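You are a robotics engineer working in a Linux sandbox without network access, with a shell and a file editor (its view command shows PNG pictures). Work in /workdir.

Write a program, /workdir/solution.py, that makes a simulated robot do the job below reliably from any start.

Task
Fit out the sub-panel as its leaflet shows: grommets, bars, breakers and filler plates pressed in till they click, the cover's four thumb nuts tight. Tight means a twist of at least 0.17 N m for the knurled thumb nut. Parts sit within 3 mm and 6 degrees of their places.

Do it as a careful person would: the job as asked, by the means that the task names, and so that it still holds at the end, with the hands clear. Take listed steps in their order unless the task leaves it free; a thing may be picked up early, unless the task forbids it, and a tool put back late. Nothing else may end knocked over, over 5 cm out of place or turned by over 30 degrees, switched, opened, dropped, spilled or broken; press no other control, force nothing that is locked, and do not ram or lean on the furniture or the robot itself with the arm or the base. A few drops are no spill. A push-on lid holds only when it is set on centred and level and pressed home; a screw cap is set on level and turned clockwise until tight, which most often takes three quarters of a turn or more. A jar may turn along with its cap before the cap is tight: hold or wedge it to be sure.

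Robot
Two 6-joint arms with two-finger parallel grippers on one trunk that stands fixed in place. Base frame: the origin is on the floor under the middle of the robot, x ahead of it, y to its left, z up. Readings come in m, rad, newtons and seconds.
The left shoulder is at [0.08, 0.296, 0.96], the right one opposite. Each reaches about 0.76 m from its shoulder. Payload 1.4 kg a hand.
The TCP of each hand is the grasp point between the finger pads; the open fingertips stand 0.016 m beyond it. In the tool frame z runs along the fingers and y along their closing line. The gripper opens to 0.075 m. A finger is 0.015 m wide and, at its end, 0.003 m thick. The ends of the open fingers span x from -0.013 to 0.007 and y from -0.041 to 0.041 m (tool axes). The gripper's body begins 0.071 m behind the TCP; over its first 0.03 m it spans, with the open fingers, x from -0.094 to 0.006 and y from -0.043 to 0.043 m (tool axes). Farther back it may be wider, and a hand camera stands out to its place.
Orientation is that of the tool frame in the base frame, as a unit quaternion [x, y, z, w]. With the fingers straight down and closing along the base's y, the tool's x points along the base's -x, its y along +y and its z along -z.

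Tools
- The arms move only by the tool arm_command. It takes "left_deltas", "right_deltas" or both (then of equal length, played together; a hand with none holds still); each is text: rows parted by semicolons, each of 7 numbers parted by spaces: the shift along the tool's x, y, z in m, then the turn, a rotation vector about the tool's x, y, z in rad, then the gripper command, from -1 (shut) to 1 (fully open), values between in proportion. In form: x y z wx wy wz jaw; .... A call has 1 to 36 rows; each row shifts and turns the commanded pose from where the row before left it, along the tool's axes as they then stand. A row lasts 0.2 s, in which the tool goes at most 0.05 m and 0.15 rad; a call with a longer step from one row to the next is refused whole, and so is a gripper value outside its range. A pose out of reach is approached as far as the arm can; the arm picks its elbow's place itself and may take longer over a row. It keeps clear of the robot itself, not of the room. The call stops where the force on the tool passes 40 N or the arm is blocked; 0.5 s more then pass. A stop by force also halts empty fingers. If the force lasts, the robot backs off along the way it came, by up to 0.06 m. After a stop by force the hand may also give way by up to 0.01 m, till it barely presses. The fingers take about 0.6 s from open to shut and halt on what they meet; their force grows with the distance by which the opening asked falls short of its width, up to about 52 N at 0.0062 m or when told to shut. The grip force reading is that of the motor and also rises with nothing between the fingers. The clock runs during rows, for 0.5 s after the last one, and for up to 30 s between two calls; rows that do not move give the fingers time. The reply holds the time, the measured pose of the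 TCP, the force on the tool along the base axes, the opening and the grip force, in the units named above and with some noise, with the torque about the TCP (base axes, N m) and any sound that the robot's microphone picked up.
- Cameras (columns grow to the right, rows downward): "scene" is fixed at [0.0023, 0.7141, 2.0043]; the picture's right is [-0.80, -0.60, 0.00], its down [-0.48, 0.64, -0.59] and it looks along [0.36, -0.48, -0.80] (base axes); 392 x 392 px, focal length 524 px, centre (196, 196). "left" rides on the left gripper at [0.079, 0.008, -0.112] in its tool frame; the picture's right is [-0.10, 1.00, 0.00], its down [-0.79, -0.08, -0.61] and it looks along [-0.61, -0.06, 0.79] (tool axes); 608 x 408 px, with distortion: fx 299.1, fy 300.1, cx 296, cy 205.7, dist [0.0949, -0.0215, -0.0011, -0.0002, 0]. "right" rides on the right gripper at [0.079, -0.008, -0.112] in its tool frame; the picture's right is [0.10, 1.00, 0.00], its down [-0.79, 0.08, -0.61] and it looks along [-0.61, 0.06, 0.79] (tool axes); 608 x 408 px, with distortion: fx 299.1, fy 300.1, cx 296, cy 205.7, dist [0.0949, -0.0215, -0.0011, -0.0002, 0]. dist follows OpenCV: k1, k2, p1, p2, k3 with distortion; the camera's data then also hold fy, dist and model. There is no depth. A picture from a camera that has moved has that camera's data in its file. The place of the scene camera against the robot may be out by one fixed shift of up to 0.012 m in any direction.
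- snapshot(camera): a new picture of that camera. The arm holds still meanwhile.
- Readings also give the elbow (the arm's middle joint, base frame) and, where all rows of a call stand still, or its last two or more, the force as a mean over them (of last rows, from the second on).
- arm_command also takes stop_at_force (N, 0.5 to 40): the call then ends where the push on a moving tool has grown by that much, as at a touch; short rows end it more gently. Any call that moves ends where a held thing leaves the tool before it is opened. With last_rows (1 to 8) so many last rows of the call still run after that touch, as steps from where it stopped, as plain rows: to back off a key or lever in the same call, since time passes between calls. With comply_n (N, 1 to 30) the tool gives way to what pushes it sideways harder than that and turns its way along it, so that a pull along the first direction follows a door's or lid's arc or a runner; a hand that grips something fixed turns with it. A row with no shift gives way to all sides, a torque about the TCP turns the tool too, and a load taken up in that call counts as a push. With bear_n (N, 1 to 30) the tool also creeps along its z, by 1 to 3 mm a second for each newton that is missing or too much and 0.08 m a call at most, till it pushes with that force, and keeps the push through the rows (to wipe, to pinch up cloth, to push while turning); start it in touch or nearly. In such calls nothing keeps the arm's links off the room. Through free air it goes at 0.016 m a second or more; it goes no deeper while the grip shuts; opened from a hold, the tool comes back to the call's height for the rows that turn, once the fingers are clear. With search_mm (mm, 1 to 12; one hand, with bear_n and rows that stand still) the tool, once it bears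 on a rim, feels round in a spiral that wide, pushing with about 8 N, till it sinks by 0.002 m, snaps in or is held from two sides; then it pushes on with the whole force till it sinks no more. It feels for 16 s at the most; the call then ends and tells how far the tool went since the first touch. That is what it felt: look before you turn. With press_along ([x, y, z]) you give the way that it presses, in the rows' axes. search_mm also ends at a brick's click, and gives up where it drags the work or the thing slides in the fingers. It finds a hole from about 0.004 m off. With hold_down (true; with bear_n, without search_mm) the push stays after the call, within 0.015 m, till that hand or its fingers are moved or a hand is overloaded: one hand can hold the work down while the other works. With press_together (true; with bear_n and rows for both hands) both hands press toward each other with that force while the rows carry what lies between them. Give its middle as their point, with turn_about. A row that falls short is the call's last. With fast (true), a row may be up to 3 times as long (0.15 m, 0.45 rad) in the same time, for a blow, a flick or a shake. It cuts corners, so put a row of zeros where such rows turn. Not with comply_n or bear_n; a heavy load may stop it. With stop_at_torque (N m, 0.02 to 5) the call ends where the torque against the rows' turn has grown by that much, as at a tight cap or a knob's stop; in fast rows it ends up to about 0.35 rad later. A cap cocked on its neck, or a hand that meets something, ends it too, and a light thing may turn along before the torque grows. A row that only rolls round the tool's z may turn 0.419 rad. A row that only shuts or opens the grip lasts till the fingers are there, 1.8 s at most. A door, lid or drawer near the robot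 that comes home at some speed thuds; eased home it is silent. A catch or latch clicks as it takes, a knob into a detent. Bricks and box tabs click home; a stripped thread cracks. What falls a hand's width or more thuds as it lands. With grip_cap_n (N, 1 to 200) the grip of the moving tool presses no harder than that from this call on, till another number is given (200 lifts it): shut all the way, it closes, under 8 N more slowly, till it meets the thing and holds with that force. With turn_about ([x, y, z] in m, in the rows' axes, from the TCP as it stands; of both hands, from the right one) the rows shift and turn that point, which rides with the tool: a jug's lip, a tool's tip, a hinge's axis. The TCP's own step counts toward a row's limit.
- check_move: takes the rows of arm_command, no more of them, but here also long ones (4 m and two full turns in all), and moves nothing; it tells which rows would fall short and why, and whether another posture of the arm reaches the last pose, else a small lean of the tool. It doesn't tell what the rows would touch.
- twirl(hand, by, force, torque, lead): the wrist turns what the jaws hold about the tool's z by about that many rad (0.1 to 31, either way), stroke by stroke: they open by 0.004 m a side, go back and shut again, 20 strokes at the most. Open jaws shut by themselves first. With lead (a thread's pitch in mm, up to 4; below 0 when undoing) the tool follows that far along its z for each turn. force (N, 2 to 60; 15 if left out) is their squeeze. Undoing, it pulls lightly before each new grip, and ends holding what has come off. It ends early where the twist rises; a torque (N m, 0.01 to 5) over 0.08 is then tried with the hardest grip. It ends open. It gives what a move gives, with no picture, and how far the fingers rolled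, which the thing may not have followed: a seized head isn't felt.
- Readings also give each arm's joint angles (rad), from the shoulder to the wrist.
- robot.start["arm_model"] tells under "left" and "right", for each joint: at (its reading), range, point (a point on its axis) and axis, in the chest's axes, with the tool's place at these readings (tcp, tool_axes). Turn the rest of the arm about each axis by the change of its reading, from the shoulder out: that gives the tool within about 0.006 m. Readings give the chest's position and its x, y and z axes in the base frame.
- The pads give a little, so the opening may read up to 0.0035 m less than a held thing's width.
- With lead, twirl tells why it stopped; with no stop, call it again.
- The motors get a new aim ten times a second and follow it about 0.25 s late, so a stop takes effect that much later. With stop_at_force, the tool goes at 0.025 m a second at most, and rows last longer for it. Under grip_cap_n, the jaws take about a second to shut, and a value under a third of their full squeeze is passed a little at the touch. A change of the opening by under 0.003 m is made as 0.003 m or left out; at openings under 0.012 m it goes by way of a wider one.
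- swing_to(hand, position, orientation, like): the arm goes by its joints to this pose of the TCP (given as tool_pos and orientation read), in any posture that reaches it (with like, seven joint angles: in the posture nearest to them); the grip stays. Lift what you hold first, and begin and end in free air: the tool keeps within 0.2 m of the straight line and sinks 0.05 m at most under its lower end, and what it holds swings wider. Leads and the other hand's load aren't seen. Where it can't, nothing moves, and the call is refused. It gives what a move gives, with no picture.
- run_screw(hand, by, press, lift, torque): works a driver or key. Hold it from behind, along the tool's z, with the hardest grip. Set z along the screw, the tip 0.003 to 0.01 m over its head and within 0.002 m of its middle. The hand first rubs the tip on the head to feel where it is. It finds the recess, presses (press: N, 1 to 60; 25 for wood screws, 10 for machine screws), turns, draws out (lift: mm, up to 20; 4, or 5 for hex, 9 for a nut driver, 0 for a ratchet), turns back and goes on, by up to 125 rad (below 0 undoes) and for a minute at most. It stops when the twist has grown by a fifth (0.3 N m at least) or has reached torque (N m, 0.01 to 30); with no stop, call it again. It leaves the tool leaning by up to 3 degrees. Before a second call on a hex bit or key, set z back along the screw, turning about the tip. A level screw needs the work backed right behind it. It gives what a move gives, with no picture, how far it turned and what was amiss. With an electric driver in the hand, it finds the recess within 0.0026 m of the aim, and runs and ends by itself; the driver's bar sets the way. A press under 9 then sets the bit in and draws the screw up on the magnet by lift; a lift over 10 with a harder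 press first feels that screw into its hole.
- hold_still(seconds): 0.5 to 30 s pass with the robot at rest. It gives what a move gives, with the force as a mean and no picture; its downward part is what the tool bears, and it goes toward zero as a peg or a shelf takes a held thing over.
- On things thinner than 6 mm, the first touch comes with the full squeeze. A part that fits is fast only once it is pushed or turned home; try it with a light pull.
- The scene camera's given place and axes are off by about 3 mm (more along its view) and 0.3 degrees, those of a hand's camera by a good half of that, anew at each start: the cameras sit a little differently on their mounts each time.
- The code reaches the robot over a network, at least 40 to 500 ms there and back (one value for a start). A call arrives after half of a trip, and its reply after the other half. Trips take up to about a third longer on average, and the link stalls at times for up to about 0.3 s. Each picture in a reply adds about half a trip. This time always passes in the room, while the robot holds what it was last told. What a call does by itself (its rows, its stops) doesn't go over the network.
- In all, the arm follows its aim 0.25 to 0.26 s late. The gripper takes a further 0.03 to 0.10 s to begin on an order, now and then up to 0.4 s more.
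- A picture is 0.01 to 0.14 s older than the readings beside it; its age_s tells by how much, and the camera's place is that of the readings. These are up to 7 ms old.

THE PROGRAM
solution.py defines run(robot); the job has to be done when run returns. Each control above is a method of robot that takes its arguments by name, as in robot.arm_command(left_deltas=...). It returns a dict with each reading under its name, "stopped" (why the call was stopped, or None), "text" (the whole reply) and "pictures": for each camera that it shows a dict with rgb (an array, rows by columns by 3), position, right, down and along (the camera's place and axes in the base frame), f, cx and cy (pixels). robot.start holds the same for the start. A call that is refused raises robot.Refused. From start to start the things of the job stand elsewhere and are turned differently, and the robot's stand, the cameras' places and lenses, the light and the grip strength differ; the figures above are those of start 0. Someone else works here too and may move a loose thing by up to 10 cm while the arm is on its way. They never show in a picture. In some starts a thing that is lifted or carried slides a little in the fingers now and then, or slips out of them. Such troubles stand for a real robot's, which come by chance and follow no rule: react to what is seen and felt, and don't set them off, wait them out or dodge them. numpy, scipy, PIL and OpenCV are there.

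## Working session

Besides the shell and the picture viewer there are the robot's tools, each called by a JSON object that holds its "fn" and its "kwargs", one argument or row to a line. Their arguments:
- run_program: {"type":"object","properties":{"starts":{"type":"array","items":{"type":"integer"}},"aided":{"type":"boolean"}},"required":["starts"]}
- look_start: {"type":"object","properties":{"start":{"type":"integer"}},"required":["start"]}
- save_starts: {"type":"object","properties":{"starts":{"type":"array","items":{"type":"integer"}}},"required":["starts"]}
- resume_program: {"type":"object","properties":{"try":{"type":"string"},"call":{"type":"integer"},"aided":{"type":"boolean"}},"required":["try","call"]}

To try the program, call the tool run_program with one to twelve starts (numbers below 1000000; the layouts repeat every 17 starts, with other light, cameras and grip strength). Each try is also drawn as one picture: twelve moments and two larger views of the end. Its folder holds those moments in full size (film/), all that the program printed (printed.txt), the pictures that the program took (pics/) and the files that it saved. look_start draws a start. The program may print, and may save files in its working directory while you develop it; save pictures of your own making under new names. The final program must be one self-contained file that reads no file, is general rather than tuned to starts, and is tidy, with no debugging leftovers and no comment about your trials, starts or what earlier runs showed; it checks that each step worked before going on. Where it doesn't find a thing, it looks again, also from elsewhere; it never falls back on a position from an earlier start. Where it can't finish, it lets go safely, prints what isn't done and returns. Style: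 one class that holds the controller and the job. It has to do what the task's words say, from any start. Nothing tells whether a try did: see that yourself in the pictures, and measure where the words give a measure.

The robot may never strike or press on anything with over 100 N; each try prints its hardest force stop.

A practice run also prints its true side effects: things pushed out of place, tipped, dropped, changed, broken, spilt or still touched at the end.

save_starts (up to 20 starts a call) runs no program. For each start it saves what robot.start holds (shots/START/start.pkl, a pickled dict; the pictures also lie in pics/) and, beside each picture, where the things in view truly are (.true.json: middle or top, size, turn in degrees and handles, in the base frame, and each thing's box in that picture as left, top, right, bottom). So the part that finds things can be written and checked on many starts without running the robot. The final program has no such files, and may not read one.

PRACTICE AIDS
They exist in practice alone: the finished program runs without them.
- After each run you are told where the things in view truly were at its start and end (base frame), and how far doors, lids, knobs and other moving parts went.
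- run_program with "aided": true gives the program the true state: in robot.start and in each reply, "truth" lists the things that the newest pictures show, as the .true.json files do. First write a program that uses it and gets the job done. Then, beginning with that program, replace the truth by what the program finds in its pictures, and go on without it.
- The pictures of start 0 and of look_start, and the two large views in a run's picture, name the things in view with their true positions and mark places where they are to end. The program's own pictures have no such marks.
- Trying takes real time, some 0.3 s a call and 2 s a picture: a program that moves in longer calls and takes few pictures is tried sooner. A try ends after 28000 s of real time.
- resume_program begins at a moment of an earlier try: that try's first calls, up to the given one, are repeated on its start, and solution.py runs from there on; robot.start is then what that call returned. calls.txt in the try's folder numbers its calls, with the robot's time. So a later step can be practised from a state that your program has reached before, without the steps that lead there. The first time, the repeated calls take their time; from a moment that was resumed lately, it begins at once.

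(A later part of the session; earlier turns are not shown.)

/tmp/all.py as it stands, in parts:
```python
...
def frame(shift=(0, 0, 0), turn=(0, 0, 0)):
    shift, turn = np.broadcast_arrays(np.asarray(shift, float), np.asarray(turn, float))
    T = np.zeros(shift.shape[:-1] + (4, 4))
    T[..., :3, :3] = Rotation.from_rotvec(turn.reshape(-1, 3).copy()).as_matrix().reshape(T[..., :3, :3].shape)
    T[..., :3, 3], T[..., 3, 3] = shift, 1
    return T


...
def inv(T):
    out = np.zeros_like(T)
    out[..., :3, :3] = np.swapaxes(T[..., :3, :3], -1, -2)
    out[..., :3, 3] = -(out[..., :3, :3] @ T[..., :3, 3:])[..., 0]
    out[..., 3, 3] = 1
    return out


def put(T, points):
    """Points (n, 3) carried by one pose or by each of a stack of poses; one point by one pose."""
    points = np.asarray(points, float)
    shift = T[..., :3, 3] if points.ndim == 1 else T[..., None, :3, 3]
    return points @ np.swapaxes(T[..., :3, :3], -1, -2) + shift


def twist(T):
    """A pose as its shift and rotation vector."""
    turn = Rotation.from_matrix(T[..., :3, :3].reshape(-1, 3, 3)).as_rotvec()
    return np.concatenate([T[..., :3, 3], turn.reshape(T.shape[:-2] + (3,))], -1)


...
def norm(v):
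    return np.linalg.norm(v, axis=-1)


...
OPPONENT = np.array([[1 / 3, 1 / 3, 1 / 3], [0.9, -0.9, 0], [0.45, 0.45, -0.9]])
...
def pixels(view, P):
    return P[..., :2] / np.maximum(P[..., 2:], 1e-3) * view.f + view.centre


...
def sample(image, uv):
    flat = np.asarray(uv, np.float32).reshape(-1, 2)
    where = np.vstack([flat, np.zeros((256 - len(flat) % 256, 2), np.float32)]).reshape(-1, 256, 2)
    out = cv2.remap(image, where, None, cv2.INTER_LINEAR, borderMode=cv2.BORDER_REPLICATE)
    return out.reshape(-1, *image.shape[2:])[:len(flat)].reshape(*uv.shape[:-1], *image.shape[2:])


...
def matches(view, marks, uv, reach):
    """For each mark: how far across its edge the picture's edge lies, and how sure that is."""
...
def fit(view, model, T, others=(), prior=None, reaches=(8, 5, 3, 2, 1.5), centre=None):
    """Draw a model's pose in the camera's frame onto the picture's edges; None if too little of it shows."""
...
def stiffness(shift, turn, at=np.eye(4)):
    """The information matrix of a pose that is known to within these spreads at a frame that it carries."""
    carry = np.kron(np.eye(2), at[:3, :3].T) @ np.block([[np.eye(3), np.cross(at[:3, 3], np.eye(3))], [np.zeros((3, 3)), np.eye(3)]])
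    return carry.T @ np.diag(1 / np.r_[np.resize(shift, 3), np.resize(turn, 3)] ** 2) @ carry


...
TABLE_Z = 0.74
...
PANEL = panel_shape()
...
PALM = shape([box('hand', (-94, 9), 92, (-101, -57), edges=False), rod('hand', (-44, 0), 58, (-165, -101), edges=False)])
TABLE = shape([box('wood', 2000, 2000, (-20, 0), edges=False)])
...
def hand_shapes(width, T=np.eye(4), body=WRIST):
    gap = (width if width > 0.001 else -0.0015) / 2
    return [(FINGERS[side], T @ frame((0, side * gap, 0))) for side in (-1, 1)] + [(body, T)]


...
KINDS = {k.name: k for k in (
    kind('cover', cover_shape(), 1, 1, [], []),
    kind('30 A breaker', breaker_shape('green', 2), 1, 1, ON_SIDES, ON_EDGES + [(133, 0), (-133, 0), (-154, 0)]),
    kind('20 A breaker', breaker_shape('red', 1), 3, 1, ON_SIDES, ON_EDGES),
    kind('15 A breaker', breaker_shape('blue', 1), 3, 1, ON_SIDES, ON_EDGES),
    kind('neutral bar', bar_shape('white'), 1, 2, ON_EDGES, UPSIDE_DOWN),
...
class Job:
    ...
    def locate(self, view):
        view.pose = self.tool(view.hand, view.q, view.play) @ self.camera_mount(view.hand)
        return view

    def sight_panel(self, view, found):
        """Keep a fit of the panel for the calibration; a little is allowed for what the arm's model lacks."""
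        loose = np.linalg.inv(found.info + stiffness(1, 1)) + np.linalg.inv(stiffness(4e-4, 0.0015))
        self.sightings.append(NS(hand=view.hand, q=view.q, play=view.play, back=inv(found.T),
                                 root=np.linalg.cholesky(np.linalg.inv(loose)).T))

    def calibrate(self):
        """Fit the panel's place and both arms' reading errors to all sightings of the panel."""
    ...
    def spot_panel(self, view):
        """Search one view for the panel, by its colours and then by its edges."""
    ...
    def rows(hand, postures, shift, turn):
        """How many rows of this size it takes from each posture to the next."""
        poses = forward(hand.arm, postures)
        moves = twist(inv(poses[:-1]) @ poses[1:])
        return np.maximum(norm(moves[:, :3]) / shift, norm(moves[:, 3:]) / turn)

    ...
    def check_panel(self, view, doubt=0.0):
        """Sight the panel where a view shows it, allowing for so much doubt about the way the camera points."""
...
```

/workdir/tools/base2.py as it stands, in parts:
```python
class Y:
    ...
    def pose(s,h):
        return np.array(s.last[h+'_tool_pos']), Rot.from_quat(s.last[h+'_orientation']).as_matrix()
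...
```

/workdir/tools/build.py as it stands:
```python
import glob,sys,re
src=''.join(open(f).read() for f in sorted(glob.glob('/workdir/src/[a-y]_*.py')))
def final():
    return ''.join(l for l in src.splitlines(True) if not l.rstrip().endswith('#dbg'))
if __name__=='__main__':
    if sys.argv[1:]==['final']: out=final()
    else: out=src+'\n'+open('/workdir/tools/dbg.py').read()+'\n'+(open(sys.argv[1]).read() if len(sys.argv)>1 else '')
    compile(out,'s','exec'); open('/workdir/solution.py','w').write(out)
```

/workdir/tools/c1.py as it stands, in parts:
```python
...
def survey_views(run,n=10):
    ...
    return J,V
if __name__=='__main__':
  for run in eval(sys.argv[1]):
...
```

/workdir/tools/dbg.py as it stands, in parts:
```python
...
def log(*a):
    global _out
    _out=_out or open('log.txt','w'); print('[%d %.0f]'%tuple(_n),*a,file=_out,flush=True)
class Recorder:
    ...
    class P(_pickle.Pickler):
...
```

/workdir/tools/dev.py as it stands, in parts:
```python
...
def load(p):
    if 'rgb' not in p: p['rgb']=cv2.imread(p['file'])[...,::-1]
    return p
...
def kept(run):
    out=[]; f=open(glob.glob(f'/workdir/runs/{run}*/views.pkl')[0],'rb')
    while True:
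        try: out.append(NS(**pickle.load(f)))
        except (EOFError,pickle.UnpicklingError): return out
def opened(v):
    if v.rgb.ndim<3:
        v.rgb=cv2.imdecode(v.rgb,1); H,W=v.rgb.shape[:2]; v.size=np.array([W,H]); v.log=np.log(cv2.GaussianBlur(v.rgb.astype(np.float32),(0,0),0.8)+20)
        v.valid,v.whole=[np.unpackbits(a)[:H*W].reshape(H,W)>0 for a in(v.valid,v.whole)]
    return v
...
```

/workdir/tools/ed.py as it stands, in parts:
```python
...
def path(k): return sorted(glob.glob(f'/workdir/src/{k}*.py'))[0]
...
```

```bash
cd /workdir
cd tools; cat > c2.py <<'E'
from c1 import *
def calib(J,V):
    for v in V:
        found=J.spot_panel(v)
        if found: J.panel=v.pose@found.T; J.sight_panel(v,found)
    for doubt in (0.04,0.015):
        J.calibrate(); J.sightings=[]
        for v in V:
            f=J.check_panel(J.locate(v),doubt)
            if f and 0.35<f.score<=0.45 and f.count>400: J.sight_panel(v,f)
    J.calibrate()
    for v in V: J.locate(v)
def calibrated(run):
    J,V=survey_views(run); f=f'/workdir/data/cal3_{run}.pkl'
    if os.path.exists(f): J.panel,J.hands[0].errors,J.hands[1].errors=pickle.load(open(f,'rb'))
    else: calib(J,V); pickle.dump((J.panel,J.hands[0].errors,J.hands[1].errors),open(f,'wb'))
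    for v in V: J.locate(v)
    return J,V
RUNS=[r.split('/')[-1] for p in('034','037','041') for r in sorted(glob.glob(f'/workdir/runs/{p}_*'))]+['038_start23']
if __name__=='__main__':
  for run in RUNS[int(sys.argv[1])::2]:
    J,V=calibrated(run); s=run
    for h in J.hands:
        sc=[];W=[];N=[];B=[];res=[];fs=[]
        for v in V:
            if v.hand is not h: continue
            f=fit(v,PANEL,inv(v.pose)@J.panel)
            if not f or f.count<400: continue
            sc.append(f.score); uv=pixels(v,put(f.T,f.marks.pts)); off,sure=matches(v,f.marks,uv,1.5)
            t=np.arange(-5,5.1,0.5); pr=sample(v.log,uv[:,None]+f.marks.normal[:,None]*(t+off[:,None])[...,None]).mean(-1)
            step=pr[:,-3]-pr[:,2]; sl=pr[:,11]-pr[:,9]; k=(np.abs(step)>0.4)&(sure>0.5)
            W+=list(step[k]/sl[k]/2.507); B+=list(sure); res+=list(off[sure>0.5])
            g=np.log(v.rgb.astype(np.float32)+20).mean(-1); N.append(np.median(np.abs(g-cv2.blur(g,(3,3)))))
            for i in range(3):
                d=np.random.normal(size=2); d*=0.06/norm(d); T=inv(v.pose@frame(turn=(*d,0)))@J.panel; g=fit(v,PANEL,T)
                if g and norm(pixels(v,put(g.T,f.marks.pts))-uv).mean()>3: fs.append(g.score)
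        s+=' | sc %.2f-%.2f n%d false %.2f blur %.2f noise %.4f sure %.2f res %.2f'%(min(sc),max(sc),len(sc),max(fs,default=0),np.median(W),np.mean(N),np.mean(B),np.median(np.abs(res)))
    print(s,flush=True)
E
./par c2.py 0 1
```

```text
034_start17 | sc 0.58-0.62 n3 false 0.42 blur 0.96 noise 0.0074 sure 0.87 res 0.45 | sc 0.52-0.54 n3 false 0.37 blur 1.23 noise 0.0063 sure 0.84 res 0.58
034_start19 | sc 0.43-0.48 n4 false 0.29 blur 1.14 noise 0.0050 sure 0.79 res 0.65 | sc 0.46-0.59 n5 false 0.40 blur 1.20 noise 0.0058 sure 0.85 res 0.55
034_start21 | sc 0.45-0.49 n4 false 0.38 blur 1.14 noise 0.0061 sure 0.83 res 0.64 | sc 0.52-0.55 n4 false 0.38 blur 1.00 noise 0.0070 sure 0.86 res 0.54
034_start23 | sc 0.40-0.50 n4 false 0.36 blur 1.40 noise 0.0045 sure 0.82 res 0.65 | sc 0.48-0.58 n4 false 0.39 blur 1.14 noise 0.0094 sure 0.84 res 0.55
034_start25 | sc 0.38-0.46 n4 false 0.32 blur 1.34 noise 0.0086 sure 0.80 res 0.72 | sc 0.53-0.62 n5 false 0.40 blur 1.02 noise 0.0074 sure 0.87 res 0.45
034_start27 | sc 0.44-0.57 n4 false 0.33 blur 1.16 noise 0.0071 sure 0.84 res 0.52 | sc 0.41-0.53 n5 false 0.32 blur 1.24 noise 0.0059 sure 0.82 res 0.65
037_start29 | sc 0.56-0.59 n4 false 0.38 blur 0.92 noise 0.0101 sure 0.85 res 0.42 | sc 0.42-0.47 n5 false 0.39 blur 1.40 noise 0.0115 sure 0.78 res 0.64
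037_start31 | sc 0.52-0.62 n3 false 0.26 blur 1.13 noise 0.0103 sure 0.84 res 0.47 | sc 0.55-0.65 n4 false 0.46 blur 1.19 noise 0.0096 sure 0.85 res 0.45
037_start33 | sc 0.47-0.63 n4 false 0.39 blur 1.24 noise 0.0061 sure 0.82 res 0.44 | sc 0.45-0.59 n4 false 0.38 blur 1.09 noise 0.0109 sure 0.84 res 0.53
037_start36 | sc 0.47-0.55 n4 false 0.28 blur 1.05 noise 0.0071 sure 0.83 res 0.55 | sc 0.46-0.59 n5 false 0.42 blur 1.16 noise 0.0118 sure 0.86 res 0.55
041_start34 | sc 0.56-0.58 n3 false 0.37 blur 0.95 noise 0.0077 sure 0.86 res 0.50 | sc 0.53-0.55 n3 false 0.39 blur 1.11 noise 0.0130 sure 0.86 res 0.57
041_start40 | sc 0.49-0.57 n4 false 0.32 blur 1.21 noise 0.0058 sure 0.84 res 0.56 | sc 0.39-0.44 n4 false 0.32 blur 1.44 noise 0.0061 sure 0.77 res 0.73
041_start43 | sc 0.51-0.59 n4 false 0.32 blur 1.11 noise 0.0043 sure 0.86 res 0.50 | sc 0.42-0.55 n5 false 0.35 blur 1.18 noise 0.0076 sure 0.82 res 0.73
041_start47 | sc 0.52-0.59 n4 false 0.35 blur 1.06 noise 0.0125 sure 0.86 res 0.49 | sc 0.56-0.68 n5 false 0.39 blur 1.01 noise 0.0072 sure 0.88 res 0.39
038_start23 | sc 0.40-0.51 n4 false 0.36 blur 1.38 noise 0.0047 sure 0.81 res 0.64 | sc 0.47-0.58 n4 false 0.38 blur 1.14 noise 0.0093 sure 0.84 res 0.54
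034_start18 | sc 0.53-0.56 n3 false 0.39 blur 0.98 noise 0.0112 sure 0.88 res 0.58 | sc 0.50-0.60 n4 false 0.36 blur 1.06 noise 0.0101 sure 0.87 res 0.54
034_start20 | sc 0.54-0.58 n3 false 0.31 blur 1.01 noise 0.0061 sure 0.85 res 0.53 | sc 0.45-0.49 n5 false 0.35 blur 1.31 noise 0.0055 sure 0.82 res 0.62
034_start22 | sc 0.44-0.53 n4 false 0.34 blur 1.16 noise 0.0100 sure 0.83 res 0.63 | sc 0.57-0.64 n5 false 0.39 blur 1.14 noise 0.0057 sure 0.87 res 0.46
034_start24 | sc 0.53-0.55 n4 false 0.38 blur 0.96 noise 0.0065 sure 0.85 res 0.48 | sc 0.58-0.61 n4 false 0.43 blur 1.01 noise 0.0141 sure 0.87 res 0.41
034_start26 | sc 0.46-0.54 n5 false 0.35 blur 1.18 noise 0.0094 sure 0.83 res 0.62 | sc 0.58-0.61 n4 false 0.40 blur 0.98 noise 0.0069 sure 0.88 res 0.45
034_start28 | sc 0.43-0.53 n5 false 0.37 blur 1.34 noise 0.0048 sure 0.81 res 0.63 | sc 0.40-0.47 n5 false 0.37 blur 1.24 noise 0.0075 sure 0.76 res 0.68
037_start30 | sc 0.46-0.56 n4 false 0.38 blur 1.15 noise 0.0114 sure 0.85 res 0.55 | sc 0.41-0.43 n5 false 0.37 blur 1.37 noise 0.0102 sure 0.77 res 0.71
037_start32 | sc 0.46-0.58 n4 false 0.37 blur 1.20 noise 0.0112 sure 0.81 res 0.49 | sc 0.47-0.58 n4 false 0.37 blur 1.08 noise 0.0055 sure 0.84 res 0.47
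037_start35 | sc 0.56-0.58 n3 false 0.36 blur 0.99 noise 0.0064 sure 0.88 res 0.54 | sc 0.56-0.64 n4 false 0.48 blur 0.95 noise 0.0106 sure 0.90 res 0.46
037_start39 | sc 0.49-0.55 n4 false 0.33 blur 1.03 noise 0.0056 sure 0.85 res 0.54 | sc 0.58-0.65 n5 false 0.43 blur 1.06 noise 0.0099 sure 0.87 res 0.37
041_start37 | sc 0.51-0.59 n3 false 0.27 blur 1.07 noise 0.0049 sure 0.86 res 0.57 | sc 0.49-0.56 n5 false 0.37 blur 1.22 noise 0.0069 sure 0.85 res 0.53
041_start42 | sc 0.48-0.56 n4 false 0.41 blur 1.02 noise 0.0065 sure 0.85 res 0.52 | sc 0.40-0.44 n5 false 0.38 blur 1.27 noise 0.0056 sure 0.79 res 0.77
041_start45 | sc 0.44-0.50 n5 false 0.35 blur 1.35 noise 0.0053 sure 0.81 res 0.63 | sc 0.46-0.51 n5 false 0.35 blur 1.17 noise 0.0085 sure 0.82 res 0.58
041_start48 | sc 0.48-0.61 n3 false 0.28 blur 1.19 noise 0.0075 sure 0.81 res 0.49 | sc 0.66-0.78 n4 false 0.50 blur 1.13 noise 0.0101 sure 0.89 res 0.35
```

```bash
cd /workdir/tools; cat > c3.py <<'E'
from c2 import *
def blur_of(rgb,a=0.7,b=1.8,q=0.8):
    g=rgb.astype(np.float32).mean(-1)
    s=[np.hypot(*np.gradient(cv2.GaussianBlur(g,(0,0),x))) for x in(a,b)]
    k=(s[1]>np.quantile(s[1],0.9))&(s[1]>=cv2.dilate(s[1],np.ones((3,3)))*0.97)
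    return np.quantile(s[0][k]/s[1][k],(0.25,0.5,0.75))
if __name__=='__main__':
  for run in RUNS[int(sys.argv[1])::4]:
    J,V=calibrated(run); s=run
    for h in J.hands:
        R=np.array([blur_of(v.rgb) for v in V if v.hand is h])
        s+=f' | {R.mean(0).round(2)} sd {R.std(0).round(2)}'
    print(s,flush=True)
E
./par c3.py 0 3
```

```text
034_start17 | [1.73 1.96 2.13] sd [0.05 0.03 0.02] | [1.61 1.75 1.87] sd [0.03 0.02 0.02]
034_start21 | [1.58 1.75 1.87] sd [0.03 0.02 0.02] | [1.73 1.92 2.08] sd [0.04 0.02 0.03]
034_start25 | [1.49 1.61 1.73] sd [0.03 0.01 0.01] | [1.74 1.95 2.14] sd [0.05 0.03 0.04]
037_start29 | [1.7  2.   2.21] sd [0.09 0.02 0.03] | [1.47 1.61 1.72] sd [0.02 0.01 0.02]
037_start33 | [1.55 1.76 1.9 ] sd [0.06 0.01 0.02] | [1.66 1.86 2.03] sd [0.05 0.04 0.03]
041_start34 | [1.76 1.97 2.12] sd [0.05 0.03 0.02] | [1.67 1.85 2.  ] sd [0.05 0.04 0.03]
041_start43 | [1.7  1.85 1.98] sd [0.02 0.02 0.02] | [1.59 1.72 1.84] sd [0.04 0.02 0.03]
038_start23 | [1.5  1.61 1.73] sd [0.03 0.01 0.02] | [1.65 1.82 1.98] sd [0.03 0.02 0.02]
034_start20 | [1.68 1.87 2.02] sd [0.06 0.03 0.03] | [1.54 1.68 1.81] sd [0.02 0.01 0.01]
034_start24 | [1.79 1.96 2.11] sd [0.06 0.04 0.04] | [1.79 2.02 2.21] sd [0.06 0.05 0.05]
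034_start28 | [1.53 1.64 1.75] sd [0.02 0.01 0.01] | [1.52 1.64 1.76] sd [0.01 0.01 0.02]
037_start32 | [1.58 1.76 1.92] sd [0.04 0.02 0.03] | [1.65 1.85 2.02] sd [0.05 0.03 0.03]
037_start39 | [1.67 1.86 2.  ] sd [0.06 0.01 0.03] | [1.71 1.96 2.14] sd [0.09 0.03 0.04]
041_start42 | [1.69 1.89 2.05] sd [0.05 0.02 0.01] | [1.49 1.61 1.73] sd [0.03 0.02 0.02]
041_start48 | [1.66 1.79 1.92] sd [0.01 0.01 0.03] | [1.78 2.02 2.23] sd [0.05 0.03 0.03]
```

```bash
cd /workdir/tools; cat > c4.py <<'E'
from c2 import *
def parts(rgb):
    fine, coarse = (cv2.GaussianBlur(rgb.astype(np.float32), (0, 0), blur) for blur in (0.8, 1.8))
    steep, broad = (np.hypot(*np.gradient(image.mean(-1))) for image in (fine, coarse))
    edges = (broad > np.quantile(broad, 0.9)) & (broad > 0.97 * cv2.dilate(broad, np.ones((3, 3))))
    return fine,coarse,np.median(steep[edges] / broad[edges])
if __name__=='__main__':
  for run in RUNS[int(sys.argv[1])::4]:
    J,V=calibrated(run)
    for h in J.hands:
        s=run[4:]; mine=[v for v in V if v.hand is h]; P=[parts(v.rgb) for v in mine]; s+=' R %.2f'%np.mean([p[2] for p in P])
        for a in (0,0.5,1,1.6):
            sc=[];fs=[];E=[]; rnd=np.random.default_rng(0)
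            for v,(fine,coarse,R) in zip(mine,P):
                v.log=np.log((fine+a*(fine-coarse)).clip(0,255)+20)
                f=fit(v,PANEL,inv(v.pose)@J.panel)
                if not f or f.count<400: continue
                sc.append(f.score); uv=pixels(v,put(f.T,f.marks.pts)); E.append(twist(inv(J.panel)@v.pose@f.T)[:3]*1000)
                for i in range(3):
                    d=rnd.normal(size=2); d*=0.06/norm(d); T=inv(v.pose@frame(turn=(*d,0)))@J.panel; g=fit(v,PANEL,T)
                    if g and norm(pixels(v,put(g.T,f.marks.pts))-uv).mean()>3: fs.append(g.score)
            s+=' | %.2f/%.2f e%.1f'%(np.mean(sc),np.mean(fs),norm(np.array(E)).mean())
        print(s,flush=True)
E
./par c4.py 0 3 | sort -k3 -n
```

```text
start23 R 1.55 | 0.46/0.22 e1.9 | 0.49/0.24 e1.9 | 0.51/0.26 e1.4 | 0.52/0.27 e1.2
start25 R 1.55 | 0.43/0.22 e2.1 | 0.45/0.24 e2.4 | 0.46/0.26 e2.2 | 0.47/0.28 e3.4
start29 R 1.55 | 0.44/0.24 e4.8 | 0.46/0.26 e5.0 | 0.47/0.28 e4.8 | 0.49/0.31 e4.4
start42 R 1.55 | 0.42/0.24 e2.8 | 0.44/0.26 e2.0 | 0.45/0.27 e1.9 | 0.46/0.29 e2.5
start28 R 1.58 | 0.44/0.23 e4.1 | 0.46/0.25 e3.9 | 0.47/0.28 e3.9 | 0.49/0.30 e4.0
start28 R 1.58 | 0.48/0.23 e3.5 | 0.51/0.24 e3.6 | 0.52/0.26 e3.7 | 0.53/0.27 e3.6
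start20 R 1.61 | 0.47/0.22 e1.0 | 0.50/0.25 e1.0 | 0.51/0.25 e1.1 | 0.53/0.27 e1.2
start43 R 1.64 | 0.46/0.23 e2.6 | 0.49/0.25 e2.5 | 0.50/0.27 e2.5 | 0.52/0.30 e2.5
start17 R 1.66 | 0.53/0.20 e0.5 | 0.56/0.23 e0.5 | 0.57/0.25 e0.5 | 0.58/0.28 e0.5
start21 R 1.67 | 0.47/0.25 e2.0 | 0.49/0.24 e1.0 | 0.52/0.29 e2.6 | 0.53/0.31 e3.1
start33 R 1.67 | 0.56/0.26 e1.1 | 0.60/0.28 e1.1 | 0.62/0.30 e1.2 | 0.63/0.31 e1.3
start32 R 1.68 | 0.52/0.24 e0.7 | 0.55/0.28 e0.8 | 0.57/0.29 e1.0 | 0.58/0.31 e1.2
start48 R 1.70 | 0.55/0.24 e1.4 | 0.58/0.28 e1.4 | 0.60/0.29 e1.5 | 0.62/0.32 e1.5
start23 R 1.72 | 0.53/0.23 e0.7 | 0.57/0.25 e0.7 | 0.58/0.28 e0.7 | 0.60/0.31 e0.8
start32 R 1.75 | 0.54/0.24 e1.4 | 0.57/0.26 e1.4 | 0.58/0.28 e1.7 | 0.59/0.30 e1.8
start34 R 1.75 | 0.54/0.23 e0.9 | 0.57/0.26 e0.9 | 0.58/0.29 e1.0 | 0.60/0.32 e1.0
start39 R 1.75 | 0.52/0.25 e2.5 | 0.55/0.28 e2.4 | 0.56/0.31 e2.3 | 0.57/0.32 e2.1
start43 R 1.75 | 0.56/0.23 e1.1 | 0.58/0.27 e1.9 | 0.60/0.28 e2.5 | 0.61/0.30 e2.7
start20 R 1.76 | 0.56/0.24 e1.5 | 0.59/0.27 e1.7 | 0.60/0.30 e1.6 | 0.61/0.32 e1.3
start33 R 1.76 | 0.53/0.25 e1.6 | 0.55/0.27 e1.6 | 0.57/0.29 e1.7 | 0.58/0.31 e1.8
start42 R 1.78 | 0.53/0.25 e0.8 | 0.55/0.27 e0.7 | 0.57/0.29 e1.0 | 0.58/0.31 e1.3
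start21 R 1.80 | 0.54/0.25 e1.2 | 0.57/0.28 e1.0 | 0.59/0.29 e1.1 | 0.59/0.31 e1.2
start17 R 1.83 | 0.60/0.23 e1.0 | 0.62/0.26 e0.8 | 0.63/0.29 e0.9 | 0.64/0.31 e1.0
start24 R 1.83 | 0.54/0.24 e1.8 | 0.57/0.26 e1.8 | 0.58/0.29 e1.8 | 0.60/0.32 e1.9
start25 R 1.83 | 0.59/0.26 e1.0 | 0.63/0.29 e0.9 | 0.65/0.31 e0.9 | 0.66/0.34 e0.9
start34 R 1.84 | 0.57/0.23 e1.0 | 0.59/0.26 e1.0 | 0.60/0.29 e1.0 | 0.62/0.32 e1.1
start39 R 1.84 | 0.62/0.26 e1.2 | 0.65/0.29 e1.2 | 0.68/0.30 e0.5 | 0.69/0.32 e0.6
start29 R 1.87 | 0.58/0.27 e1.3 | 0.60/0.31 e1.3 | 0.62/0.34 e1.3 | 0.64/0.36 e1.6
start24 R 1.88 | 0.60/0.25 e1.3 | 0.63/0.29 e1.2 | 0.66/0.32 e1.3 | 0.67/0.35 e0.9
start48 R 1.89 | 0.70/0.25 e0.5 | 0.74/0.27 e0.6 | 0.75/0.29 e0.6 | 0.76/0.31 e0.6
```

```bash
cd /workdir/tools; cat > c5.py <<'E'
import c2,dev
from c2 import *
GAM=[0]
def matches2(view, marks, uv, reach):
    t = np.arange(-reach - 1.5, reach + 1.6, 0.5)
    raw = sample(view.log, uv[:, None] + marks.normal[:, None] * t[:, None])
    g=GAM[0]
    if g:
        top=raw.max(1,keepdims=True); low=raw.min(1,keepdims=True)+-1e-3
        raw=np.exp(g*(raw-top)); raw=raw*(top-low)/(1-np.exp(g*(low-top)))
    profile=raw @ OPPONENT.T
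    slope, t = profile[:, 2:] - profile[:, :-2], t[1:-1]
    size = norm(marks.step)[:, None]
    signed = np.maximum((slope * (marks.step / (size + 1e-9))[:, None]).sum(2), 0)
    r = np.where(size > 0.45, signed, np.abs(slope[..., 0]))
    peak = (r[:, 1:-1] >= r[:, :-2]) & (r[:, 1:-1] > r[:, 2:])
    merit = peak * np.sqrt(r[:, 1:-1]) * np.exp(-0.5 * (t[1:-1] / (0.8 * reach)) ** 2)
    k, found = merit.argmax(1) + 1, merit.max(1) > 0
    a, b, c = (r[np.arange(len(k)), k + d] for d in (-1, 0, 1))
    offset = t[k] + 0.25 * (a - c) / np.minimum(a - 2 * b + c, -1e-6)
    return found * offset, found * b ** 2 / (b ** 2 + 0.04 ** 2)
dev.matches=matches2
if __name__=='__main__':
  for run in RUNS[int(sys.argv[1])::4]:
    J,V=calibrated(run); rows={h.name:run[4:] for h in J.hands}
    for GAM[0] in (0,0.6,1.2,2.4):
        J.sightings=[]; F=[]
        for v in V:
            f=fit(J.locate(v),PANEL,inv(v.pose)@J.panel)
            if f and f.count>400: J.sight_panel(v,f); F.append((v,f))
        J.calibrate()
        for h in J.hands:
            sc=[f.score for v,f in F if v.hand is h]; E=[twist(inv(J.panel)@J.locate(v).pose@f.T)[:3]*1000 for v,f in F if v.hand is h]
            rows[h.name]+=' | %.2f e%.1f'%(np.mean(sc),norm(np.array(E)).mean())
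    print(*rows.values(),sep='\n',flush=True)
E
./par c5.py 0 3 | sort -k3 -n
```

```text
start42 | 0.42 e2.3 | 0.49 e1.7 | 0.58 e1.1 | 0.57 e1.1
start25 | 0.43 e2.0 | 0.51 e1.5 | 0.58 e0.9 | 0.59 e0.6
start28 | 0.44 e4.0 | 0.51 e2.8 | 0.58 e1.7 | 0.57 e1.0
start29 | 0.44 e4.8 | 0.51 e1.3 | 0.58 e0.5 | 0.56 e1.2
start23 | 0.46 e2.1 | 0.55 e0.8 | 0.61 e0.6 | 0.59 e0.8
start43 | 0.46 e2.6 | 0.55 e1.1 | 0.62 e0.8 | 0.59 e1.0
start20 | 0.47 e1.0 | 0.56 e0.5 | 0.61 e0.5 | 0.59 e0.8
start21 | 0.47 e1.9 | 0.54 e0.8 | 0.61 e0.9 | 0.61 e1.2
start28 | 0.48 e3.4 | 0.55 e2.7 | 0.61 e0.9 | 0.58 e0.8
start32 | 0.52 e0.8 | 0.60 e0.5 | 0.65 e0.4 | 0.62 e0.7
start39 | 0.52 e2.3 | 0.55 e1.7 | 0.59 e0.9 | 0.61 e1.0
start17 | 0.53 e0.5 | 0.60 e0.4 | 0.63 e0.3 | 0.60 e0.3
start23 | 0.53 e0.7 | 0.63 e0.6 | 0.67 e0.7 | 0.60 e0.9
start33 | 0.53 e1.6 | 0.63 e1.0 | 0.67 e0.9 | 0.62 e1.2
start42 | 0.53 e0.7 | 0.60 e0.4 | 0.66 e0.4 | 0.66 e0.5
start21 | 0.54 e1.3 | 0.63 e0.5 | 0.68 e0.7 | 0.64 e0.9
start24 | 0.54 e1.8 | 0.59 e1.2 | 0.62 e1.1 | 0.63 e1.2
start32 | 0.54 e1.4 | 0.63 e1.1 | 0.68 e1.1 | 0.64 e1.3
start34 | 0.54 e0.9 | 0.62 e0.7 | 0.66 e0.6 | 0.62 e0.7
start48 | 0.55 e1.6 | 0.61 e1.0 | 0.63 e1.0 | 0.61 e0.9
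start20 | 0.56 e1.4 | 0.61 e0.6 | 0.64 e0.6 | 0.63 e1.2
start33 | 0.56 e1.1 | 0.62 e1.0 | 0.66 e1.0 | 0.63 e1.1
start43 | 0.56 e1.0 | 0.64 e0.5 | 0.68 e0.5 | 0.60 e8.0
start29 | 0.57 e1.3 | 0.61 e1.0 | 0.64 e0.8 | 0.63 e0.9
start34 | 0.57 e0.9 | 0.62 e0.9 | 0.64 e1.0 | 0.63 e1.0
start25 | 0.59 e0.9 | 0.65 e0.7 | 0.67 e0.8 | 0.61 e0.9
start17 | 0.60 e1.0 | 0.64 e0.7 | 0.65 e0.7 | 0.64 e0.8
start24 | 0.60 e1.2 | 0.67 e0.6 | 0.68 e0.5 | 0.62 e1.1
start39 | 0.62 e1.1 | 0.66 e0.6 | 0.67 e0.5 | 0.62 e1.0
start48 | 0.70 e0.5 | 0.75 e0.5 | 0.74 e0.5 | 0.65 e0.8
```

```bash
cd /workdir
cd tools; cat > c6.py <<'E'
import dev
from dev import *
MODE=[0,0]
def matches2(view, marks, uv, reach):
    g,local=MODE
    pad=1.5+local
    t = np.arange(-reach - pad, reach + pad+0.1, 0.5)
    raw = sample(view.log, uv[:, None] + marks.normal[:, None] * t[:, None])
    if g and not local:
        span = np.ptp(raw, axis=1, keepdims=True) + 1e-3
        raw = np.exp(g * (raw - raw.max(1, keepdims=True))) * span / -np.expm1(-g * span)
    if local:
        n=int(2*local); P=np.exp(g*(raw-5)); sl=P[:,2:]-P[:,:-2]; raw=raw[:,1:-1]; P=P[:,1:-1]
        d=raw[:,2*n:]-raw[:,:-2*n]; d=np.abs(d)+1e-3
        slope=(sl[:,n:-n]*d/(np.maximum(P[:,2*n:],P[:,:-2*n])*-np.expm1(-g*d)))@OPPONENT.T; t=t[1+n:-1-n]
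    else:
        profile=raw @ OPPONENT.T
        slope, t = profile[:, 2:] - profile[:, :-2], t[1:-1]
    size = norm(marks.step)[:, None]
    signed = np.maximum((slope * (marks.step / (size + 1e-9))[:, None]).sum(2), 0)
    r = np.where(size > 0.45, signed, np.abs(slope[..., 0]))
    peak = (r[:, 1:-1] >= r[:, :-2]) & (r[:, 1:-1] > r[:, 2:])
    merit = peak * np.sqrt(r[:, 1:-1]) * np.exp(-0.5 * (t[1:-1] / (0.8 * reach)) ** 2)
    k, found = merit.argmax(1) + 1, merit.max(1) > 0
    a, b, c = (r[np.arange(len(k)), k + d] for d in (-1, 0, 1))
    offset = t[k] + 0.25 * (a - c) / np.minimum(a - 2 * b + c, -1e-6)
    return found * offset, found * b ** 2 / (b ** 2 + 0.04 ** 2)
dev.matches=matches2
MODES=[(0,0),(1,0),(1.6,0),(1.6,2.5),(2.2,2.5)]
if __name__=='__main__':
  out={}; rnd=np.random.default_rng(0)
  for run in eval(sys.argv[1]):
    for v in kept(run):
        if v.tag not in('inspect','hover') or rnd.random()<0.6: continue
        opened(v); b=inv(v.pose); things=[(PANEL,b@v.panel)]+[(KINDS[n].model,b@T) for n,T in v.parts]; hs=[x for n,T,w,_ in v.hands for x in hand_shapes(w,b@T,PALM)]
        held=[i for h in v.hands for i in h[3]]
        if v.tag=='hover': idx=[held[0]+1,0]; v.valid=v.valid
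        else: idx=[1+int(np.argmin([norm(T[:3,3]-(0,-0.06,0.17)) for m,T in things[1:]]))]
        for i in idx:
            m,T=things[i]; name=(v.parts[i-1][0][-7:] if i else 'panel')+' '+v.tag; others=[t for k,t in enumerate(things) if k!=i and norm(t[1][:3,3]-T[:3,3])<0.15+0.1*(not i or not k)]+hs+[(TABLE,b@frame((0,0,TABLE_Z)))]
            mid=frame((m.low+m.high)/2); pr=stiffness(0.003,0.03,mid); row=[]
            starts=[T@frame(rnd.normal(size=3)*0.0015) for _ in range(2)]; d=rnd.normal(size=2); far=frame((*(d/norm(d)*0.06*T[2,3]),0))@T
            for MODE[:] in MODES:
                f=fit(v,m,T,others,pr,(6,3,1.5))
                if not f: break
                uv=pixels(v,put(f.T,f.marks.pts)); dist=lambda g:norm(pixels(v,put(g.T,f.marks.pts))-uv).mean() if g else 9
                conv=np.mean([dist(fit(v,m,S,others,pr,(6,3,1.5),T))<0.7 for S in starts]); g=fit(v,m,far,others,pr,(6,3,1.5))
                row.append((f.score,conv,g.score if g and dist(g)>3 else np.nan))
            else: out.setdefault(name,[]).append(row)
  for k,r in sorted(out.items()):
    r=np.array(r); print(f'{k:16s} n{len(r):3d}',*['| %.2f %.2f c%.2f f%.2f'%(np.mean(r[:,j,0]),np.quantile(r[:,j,0],0.15),r[:,j,1].mean(),np.nanmean(r[:,j,2])) for j in range(len(MODES))])
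E
./par c6.py "['038_start29','038_start23','041_start43']" "['038_start35','038_start32','041_start47']" 2>&1 | grep -v -i warn
```

```text
breaker hover    n 16 | 0.56 0.49 c1.00 f0.17 | 0.60 0.55 c1.00 f0.17 | 0.60 0.55 c1.00 f0.17 | 0.61 0.56 c1.00 f0.17 | 0.61 0.57 c1.00 f0.17
breaker inspect  n  6 | 0.60 0.55 c1.00 f0.19 | 0.61 0.57 c1.00 f0.19 | 0.60 0.57 c1.00 f0.19 | 0.61 0.57 c1.00 f0.19 | 0.61 0.58 c1.00 f0.20
cover hover      n  1 | 0.63 0.63 c1.00 f0.19 | 0.62 0.62 c1.00 f0.20 | 0.60 0.60 c1.00 f0.20 | 0.62 0.62 c1.00 f0.20 | 0.60 0.60 c1.00 f0.21
cover inspect    n  1 | 0.64 0.64 c1.00 f0.36 | 0.62 0.62 c1.00 f0.42 | 0.60 0.60 c1.00 f0.42 | 0.61 0.61 c1.00 f0.44 | 0.60 0.60 c1.00 f0.43
grommet hover    n 12 | 0.73 0.68 c1.00 f0.15 | 0.78 0.70 c1.00 f0.16 | 0.77 0.68 c1.00 f0.16 | 0.77 0.68 c0.96 f0.16 | 0.75 0.62 c0.96 f0.16
grommet inspect  n  3 | 0.75 0.70 c1.00 f0.13 | 0.81 0.77 c1.00 f0.12 | 0.81 0.77 c1.00 f0.12 | 0.81 0.77 c1.00 f0.12 | 0.80 0.77 c1.00 f0.12
panel hover      n 48 | 0.59 0.51 c0.81 f0.25 | 0.60 0.53 c0.80 f0.25 | 0.57 0.51 c0.78 f0.25 | 0.60 0.53 c0.79 f0.25 | 0.58 0.50 c0.82 f0.24
r plate hover    n  3 | 0.42 0.39 c0.83 f0.21 | 0.50 0.48 c0.83 f0.23 | 0.52 0.51 c0.83 f0.23 | 0.51 0.50 c0.83 f0.24 | 0.53 0.52 c0.83 f0.24
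r plate inspect  n  1 | 0.52 0.52 c1.00 f0.14 | 0.57 0.57 c1.00 f0.13 | 0.58 0.58 c1.00 f0.13 | 0.59 0.59 c1.00 f0.14 | 0.59 0.59 c1.00 f0.13
ral bar hover    n  3 | 0.68 0.66 c1.00 f0.35 | 0.62 0.54 c0.67 f0.32 | 0.61 0.52 c0.67 f0.35 | 0.60 0.50 c0.67 f0.34 | 0.59 0.48 c0.67 f0.32
umb nut hover    n 10 | 0.52 0.31 c0.95 f0.10 | 0.53 0.31 c0.95 f0.10 | 0.50 0.31 c0.90 f0.11 | 0.51 0.31 c0.95 f0.10 | 0.48 0.31 c0.95 f0.12
umb nut inspect  n  2 | 0.60 0.59 c1.00 f0.14 | 0.77 0.73 c1.00 f0.17 | 0.75 0.71 c1.00 f0.18 | 0.77 0.74 c1.00 f0.17 | 0.75 0.71 c1.00 f0.17
und bar hover    n  4 | 0.59 0.52 c0.50 f0.30 | 0.64 0.56 c0.50 f0.29 | 0.64 0.54 c0.50 f0.27 | 0.64 0.55 c0.50 f0.28 | 0.64 0.53 c0.50 f0.28
breaker hover    n 18 | 0.63 0.59 c0.89 f0.20 | 0.62 0.58 c0.92 f0.19 | 0.60 0.54 c0.83 f0.19 | 0.62 0.56 c0.92 f0.19 | 0.61 0.55 c0.81 f0.19
breaker inspect  n  8 | 0.69 0.62 c0.94 f0.23 | 0.69 0.61 c0.94 f0.23 | 0.67 0.59 c1.00 f0.22 | 0.68 0.60 c0.94 f0.23 | 0.66 0.58 c0.94 f0.22
cover hover      n  3 | 0.70 0.68 c0.83 f0.16 | 0.65 0.63 c0.83 f0.21 | 0.61 0.59 c0.83 f0.27 | 0.64 0.62 c0.83 f0.26 | 0.62 0.60 c0.83 f0.26
cover inspect    n  1 | 0.69 0.69 c1.00 f0.25 | 0.69 0.69 c1.00 f0.24 | 0.68 0.68 c1.00 f0.23 | 0.68 0.68 c1.00 f0.21 | 0.68 0.68 c1.00 f0.19
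grommet hover    n 10 | 0.77 0.67 c0.95 f0.20 | 0.84 0.77 c0.95 f0.21 | 0.84 0.79 c0.95 f0.21 | 0.83 0.79 c0.95 f0.20 | 0.80 0.75 c0.95 f0.21
grommet inspect  n  3 | 0.80 0.79 c1.00 f0.09 | 0.79 0.78 c1.00 f0.08 | 0.76 0.74 c1.00 f0.08 | 0.77 0.74 c1.00 f0.08 | 0.73 0.70 c1.00 f0.08
panel hover      n 47 | 0.61 0.49 c0.77 f0.25 | 0.61 0.51 c0.76 f0.25 | 0.59 0.49 c0.83 f0.24 | 0.60 0.51 c0.83 f0.24 | 0.58 0.51 c0.85 f0.24
r plate hover    n  7 | 0.57 0.53 c0.64 f0.18 | 0.61 0.57 c0.71 f0.20 | 0.62 0.57 c0.71 f0.21 | 0.62 0.58 c0.71 f0.19 | 0.63 0.59 c0.71 f0.19
r plate inspect  n  2 | 0.72 0.71 c1.00 f0.15 | 0.72 0.71 c1.00 f0.15 | 0.72 0.71 c1.00 f0.15 | 0.72 0.71 c1.00 f0.15 | 0.71 0.70 c1.00 f0.15
ral bar hover    n  1 | 0.46 0.46 c0.50 f0.30 | 0.45 0.45 c0.50 f0.21 | 0.43 0.43 c0.50 f0.19 | 0.48 0.48 c0.00 f0.32 | 0.51 0.51 c0.50 f0.33
ral bar inspect  n  1 | 0.58 0.58 c1.00 f0.10 | 0.58 0.58 c1.00 f0.10 | 0.64 0.64 c1.00 f0.10 | 0.63 0.63 c1.00 f0.10 | 0.65 0.65 c1.00 f0.10
umb nut hover    n 11 | 0.66 0.58 c0.95 f0.16 | 0.62 0.57 c1.00 f0.14 | 0.57 0.53 c0.91 f0.15 | 0.58 0.54 c1.00 f0.14 | 0.54 0.51 c1.00 f0.14
umb nut inspect  n  2 | 0.73 0.68 c1.00 f0.15 | 0.79 0.78 c1.00 f0.16 | 0.72 0.71 c1.00 f0.15 | 0.74 0.74 c1.00 f0.15 | 0.68 0.68 c1.00 f0.15
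und bar inspect  n  1 | 0.80 0.80 c1.00 f0.11 | 0.76 0.76 c1.00 f0.11 | 0.71 0.71 c1.00 f0.10 | 0.76 0.76 c1.00 f0.11 | 0.71 0.71 c1.00 f0.10
```

```bash
cd /workdir/tools; cat k2.py k3.py | cut -c1-260; cat tune.py | cut -c1-260 | head -60; cat ed.py
```

```text
from k1 import *
import tune as TU
def load(name):
    its=[o for f in glob.glob(f'/tmp/close_{name}_*.pkl') for o in pickle.load(open(f,'rb'))]; C={}
    for o in its:
        if o.run not in C: C[o.run]=kept(o.run)
    return its,C
def ready(its,C):
    for o in its: o.v=opened(C[o.run][o.vi]); o.others=context(o.v,o.i)[0]; o.T0=o.T; o.prior=stiffness(0.004,0.03,frame(KINDS[o.kind].middle))
    return its
def pics(its,shapes,k=4,r=75):
    ims=[]
    for o in its:
        f=fit(o.v,shapes(o.kind),o.T,o.others,o.prior,(1.5,)); uv=f.marks.uv.mean(0).clip(r,o.v.size-r)
        ims.append(draw(o.v,[(f.marks.uv[f.good>0.5],(0,255,0)),(f.marks.uv[f.good<=0.5],(255,0,0))],k,(uv[0]-r,uv[1]-r,uv[0]+r,uv[1]+r),0.7))
    sheet(ims,3,labels=['%s %d %.2f'%(o.run,o.vi,o.score) for o in its])
if __name__=='__main__':
    name=sys.argv[1]; its,C=load(name); its=ready(sorted([o for o in its if o.score>0.4],key=lambda o:-o.count*o.score/norm(o.T[:3,3]))[:110],C)
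    P=TU.tune(name,its,sys.argv[2].split(','),(3,2.5,2,2,1.5,1.5))
    pics(its[::len(its)//6][:6],lambda k:TU.FN[k][1](P))
from k2 import *
exec(open('panel_new.py').read())
DIM['panel']=dict(w=165.0,d=105.0,h=61.4,wall=3,fl=3.6,bw=180.1,bd=118.4,ph=21.8,rx=134.8,sy=17.5,r0=-21.5,r1=56.5,sz=10,rz=14,rh=16.5,rt=0.9,qy=36.1,qw=2.5,qx=133,rw=2.5,ax=65,al=49.6,ay=-63.9,aw=12.7,ah=7.7,ac=1.3,ex=131.5,ey=72,et=3,tx=147,ty=87.1,td=5,th=1
TU.DIM['panel']=DIM['panel']; TU.FN['panel']=('panel',panel_shape)
its=[]
for run in ('026_start6','026_start10'):
    for vi,v in enumerate(kept(run)):
        b=inv(v.pose); C=b@v.panel
        opened(v); others=[(TABLE,b@frame((0,0,TABLE_Z-0.012)))]+[(KINDS[n].model,b@T) for n,T in v.parts]+[x for n,T,w,_ in v.hands for x in hand_shapes(w,b@T,PALM)]
        f=fit(v,PANEL,C,others)
        if f and f.score>0.38 and f.count>250: its.append(NS(v=v,T=f.T,T0=f.T,kind='panel',others=others,prior=stiffness(0.02,0.1),run=run,vi=vi))
print(len(its))
P=TU.tune('panel',its,['w','d','rt'],(4,3,2.5,2,2,1.5,1.5),sig=1.0)
sh=panel_shape(P); ims=[]
for o in [its[i] for i in (0,1,8,19)]:
    f=fit(o.v,sh,o.T,o.others); ims.append(draw(o.v,[(f.marks.uv[f.good>0.5],(0,255,0)),(f.marks.uv[f.good<=0.5],(255,0,0))],1.6,(0,0,608,330),0.6))
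sheet(ims,2); pickle.dump(P,open('/tmp/panelP.pkl','wb'))
from t5 import *
from scipy.spatial import cKDTree
def dims_jac(fn,P,keys):
    sh=fn(P); key=lambda s: np.c_[s.marks[:,:3]*1000,(s.marks[:,6:9]+s.marks[:,9:])*300,s.owner*1000.]
    dP=[]
    for k in keys:
        s2=fn({**P,k:P[k]+0.05}); j=cKDTree(key(s2)).query(key(sh))[1]; d=s2.marks[j,:3]-sh.marks[:,:3]; t=sh.marks[:,3:6]; d-=t*(d*t).sum(1)[:,None]; d[np.linalg.norm(d,axis=1)>2e-4]=0; dP.append(d/0.05)
    return sh,np.array(dP)
FN={'cover':('cover',cover_shape),'30 A breaker':('breaker',lambda g:breaker_shape('green',2,g)),'20 A breaker':('breaker',lambda g:breaker_shape('red',1,g)),'15 A breaker':('breaker',lambda g:breaker_shape('blue',1,g)),
 'neutral bar':('bar',lambda g:bar_shape('white',g)),'ground bar':('bar',lambda g:bar_shape('green',g)),'filler plate':('filler',filler_shape),'grommet':('grommet',grommet_shape),'thumb nut':('nut',nut_shape)}
def tune(name,its,fixed,reaches=(4,3,3,2,2,1.5,1.5),sig=1.5):
    """its: NS(v,T,kind,others,prior,T0)"""
    P=dict(DIM[name]); P0=dict(P); keys=[k for k in P if k not in fixed]
    for reach in reaches:
        M={k:dims_jac(FN[k][1],P,keys) for k in {i.kind for i in its}}
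        H=np.eye(len(keys))/sig**2*len(its)/20; b=H@np.array([P0[k]-P[k] for k in keys]); keep=[]; sc=[]
        for it in its:
            sh,dP=M[it.kind]; f=fit(it.v,sh,it.T,it.others,it.prior,(reach,),it.T0)
            if not f: continue
            it.T=f.T; it.score=f.score; sc.append(f.score)
            if f.score<0.3: continue
            m=outline(it.v,sh,it.T,it.others); off,sure=matches(it.v,m,m.uv,reach); Jp=jacobian(it.v,it.T,m); Jd=np.einsum('ni,kni->nk',Jp[:,:3],dP[:,m.idx])
            w=sure/(1+(off/(reach/2))**2)**2/4; A=Jp.T@(Jp*w[:,None])+it.prior; B=Jp.T@(Jd*w[:,None]); a=Jp.T@(w*off)-it.prior@twist(inv(it.T0)@it.T)
            H+=Jd.T@(Jd*w[:,None])-B.T@np.linalg.solve(A,B); b+=Jd.T@(w*off)-B.T@np.linalg.solve(A,a)
        d=np.linalg.solve(H,b)
        for k,x in zip(keys,d): P[k]+=x
    sd=np.sqrt(np.diag(np.linalg.inv(H)))
    print(name,len(its),'score',np.percentile(sc,[10,50,90]).round(2)); print('  ',name+'=dict('+', '.join(f'{k}={v:.1f}' for k,v in P.items())+')'); print('   sd',*[f'{k}:{x:.2f}' for k,x in zip(keys,sd) if x>0.15])
    return P
if __name__=='__main__':
    items=pickle.load(open('/tmp/it0.pkl','rb'))+pickle.load(open('/tmp/it1.pkl','rb')); C={}
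    FIX=dict(breaker='w th extra tc'.split(),bar='l w c'.split(),grommet='d h s0 c'.split(),nut='d h'.split(),filler='w l h'.split(),cover='w d h'.split())
    for name in sys.argv[1].split(','):
        its=[i for i in items if FN[i.kind][0]==name and i.s not in (7,14) and i.score>0.3 and norm(i.T[:3,3])<0.5]
        its=sorted(its,key=lambda i:-i.count*i.score)[:90]
        for it in its:
            if it.s not in C:
                J,V=calibrated(it.s)
                C[it.s]=J,V
            J,V=C[it.s]; it.v=v=V[it.i]; it.others=[(PANEL,inv(v.pose)@J.panel),(TABLE,inv(v.pose)@frame((0,0,TABLE_Z-0.012)))]
            W=v.pose@it.T; k=KINDS[it.kind]; L=W@inv(k.rests[it.rest]); it.T0=inv(v.pose)@flat_poses(twist(L)[[0,1,5]],TABLE_Z-0.003)@k.rests[it.rest]
            up=(v.pose@it.T0)[2,:3]; it.prior=stiffness(0.01,0.1); it.prior[3:,3:]+=(np.eye(3)-np.outer(up,up))/0.006**2; it.prior[:3,:3]+=np.outer(up,up)/0.004**2
        tune(name,its,FIX[name])
        z=[(it.v.pose@it.T@inv(KINDS[it.kind].rests[it.rest]))[2,3]-TABLE_Z for it in its if it.score>0.5]; print('   z',np.percentile(np.array(z)*1000,[10,50,90]).round(1))
import glob
def path(k): return sorted(glob.glob(f'/workdir/src/{k}*.py'))[0]
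def sub(k,a,b,n=1):
    f=path(k); s=open(f).read(); assert a in s,(f,a); open(f,'w').write(s.replace(a,b,n))
def cut(k,a,b,new):
    f=path(k); s=open(f).read(); i=s.index(a); j=s.index(b,i+1) if b else len(s); open(f,'w').write(s[:i]+new+s[j:])
```

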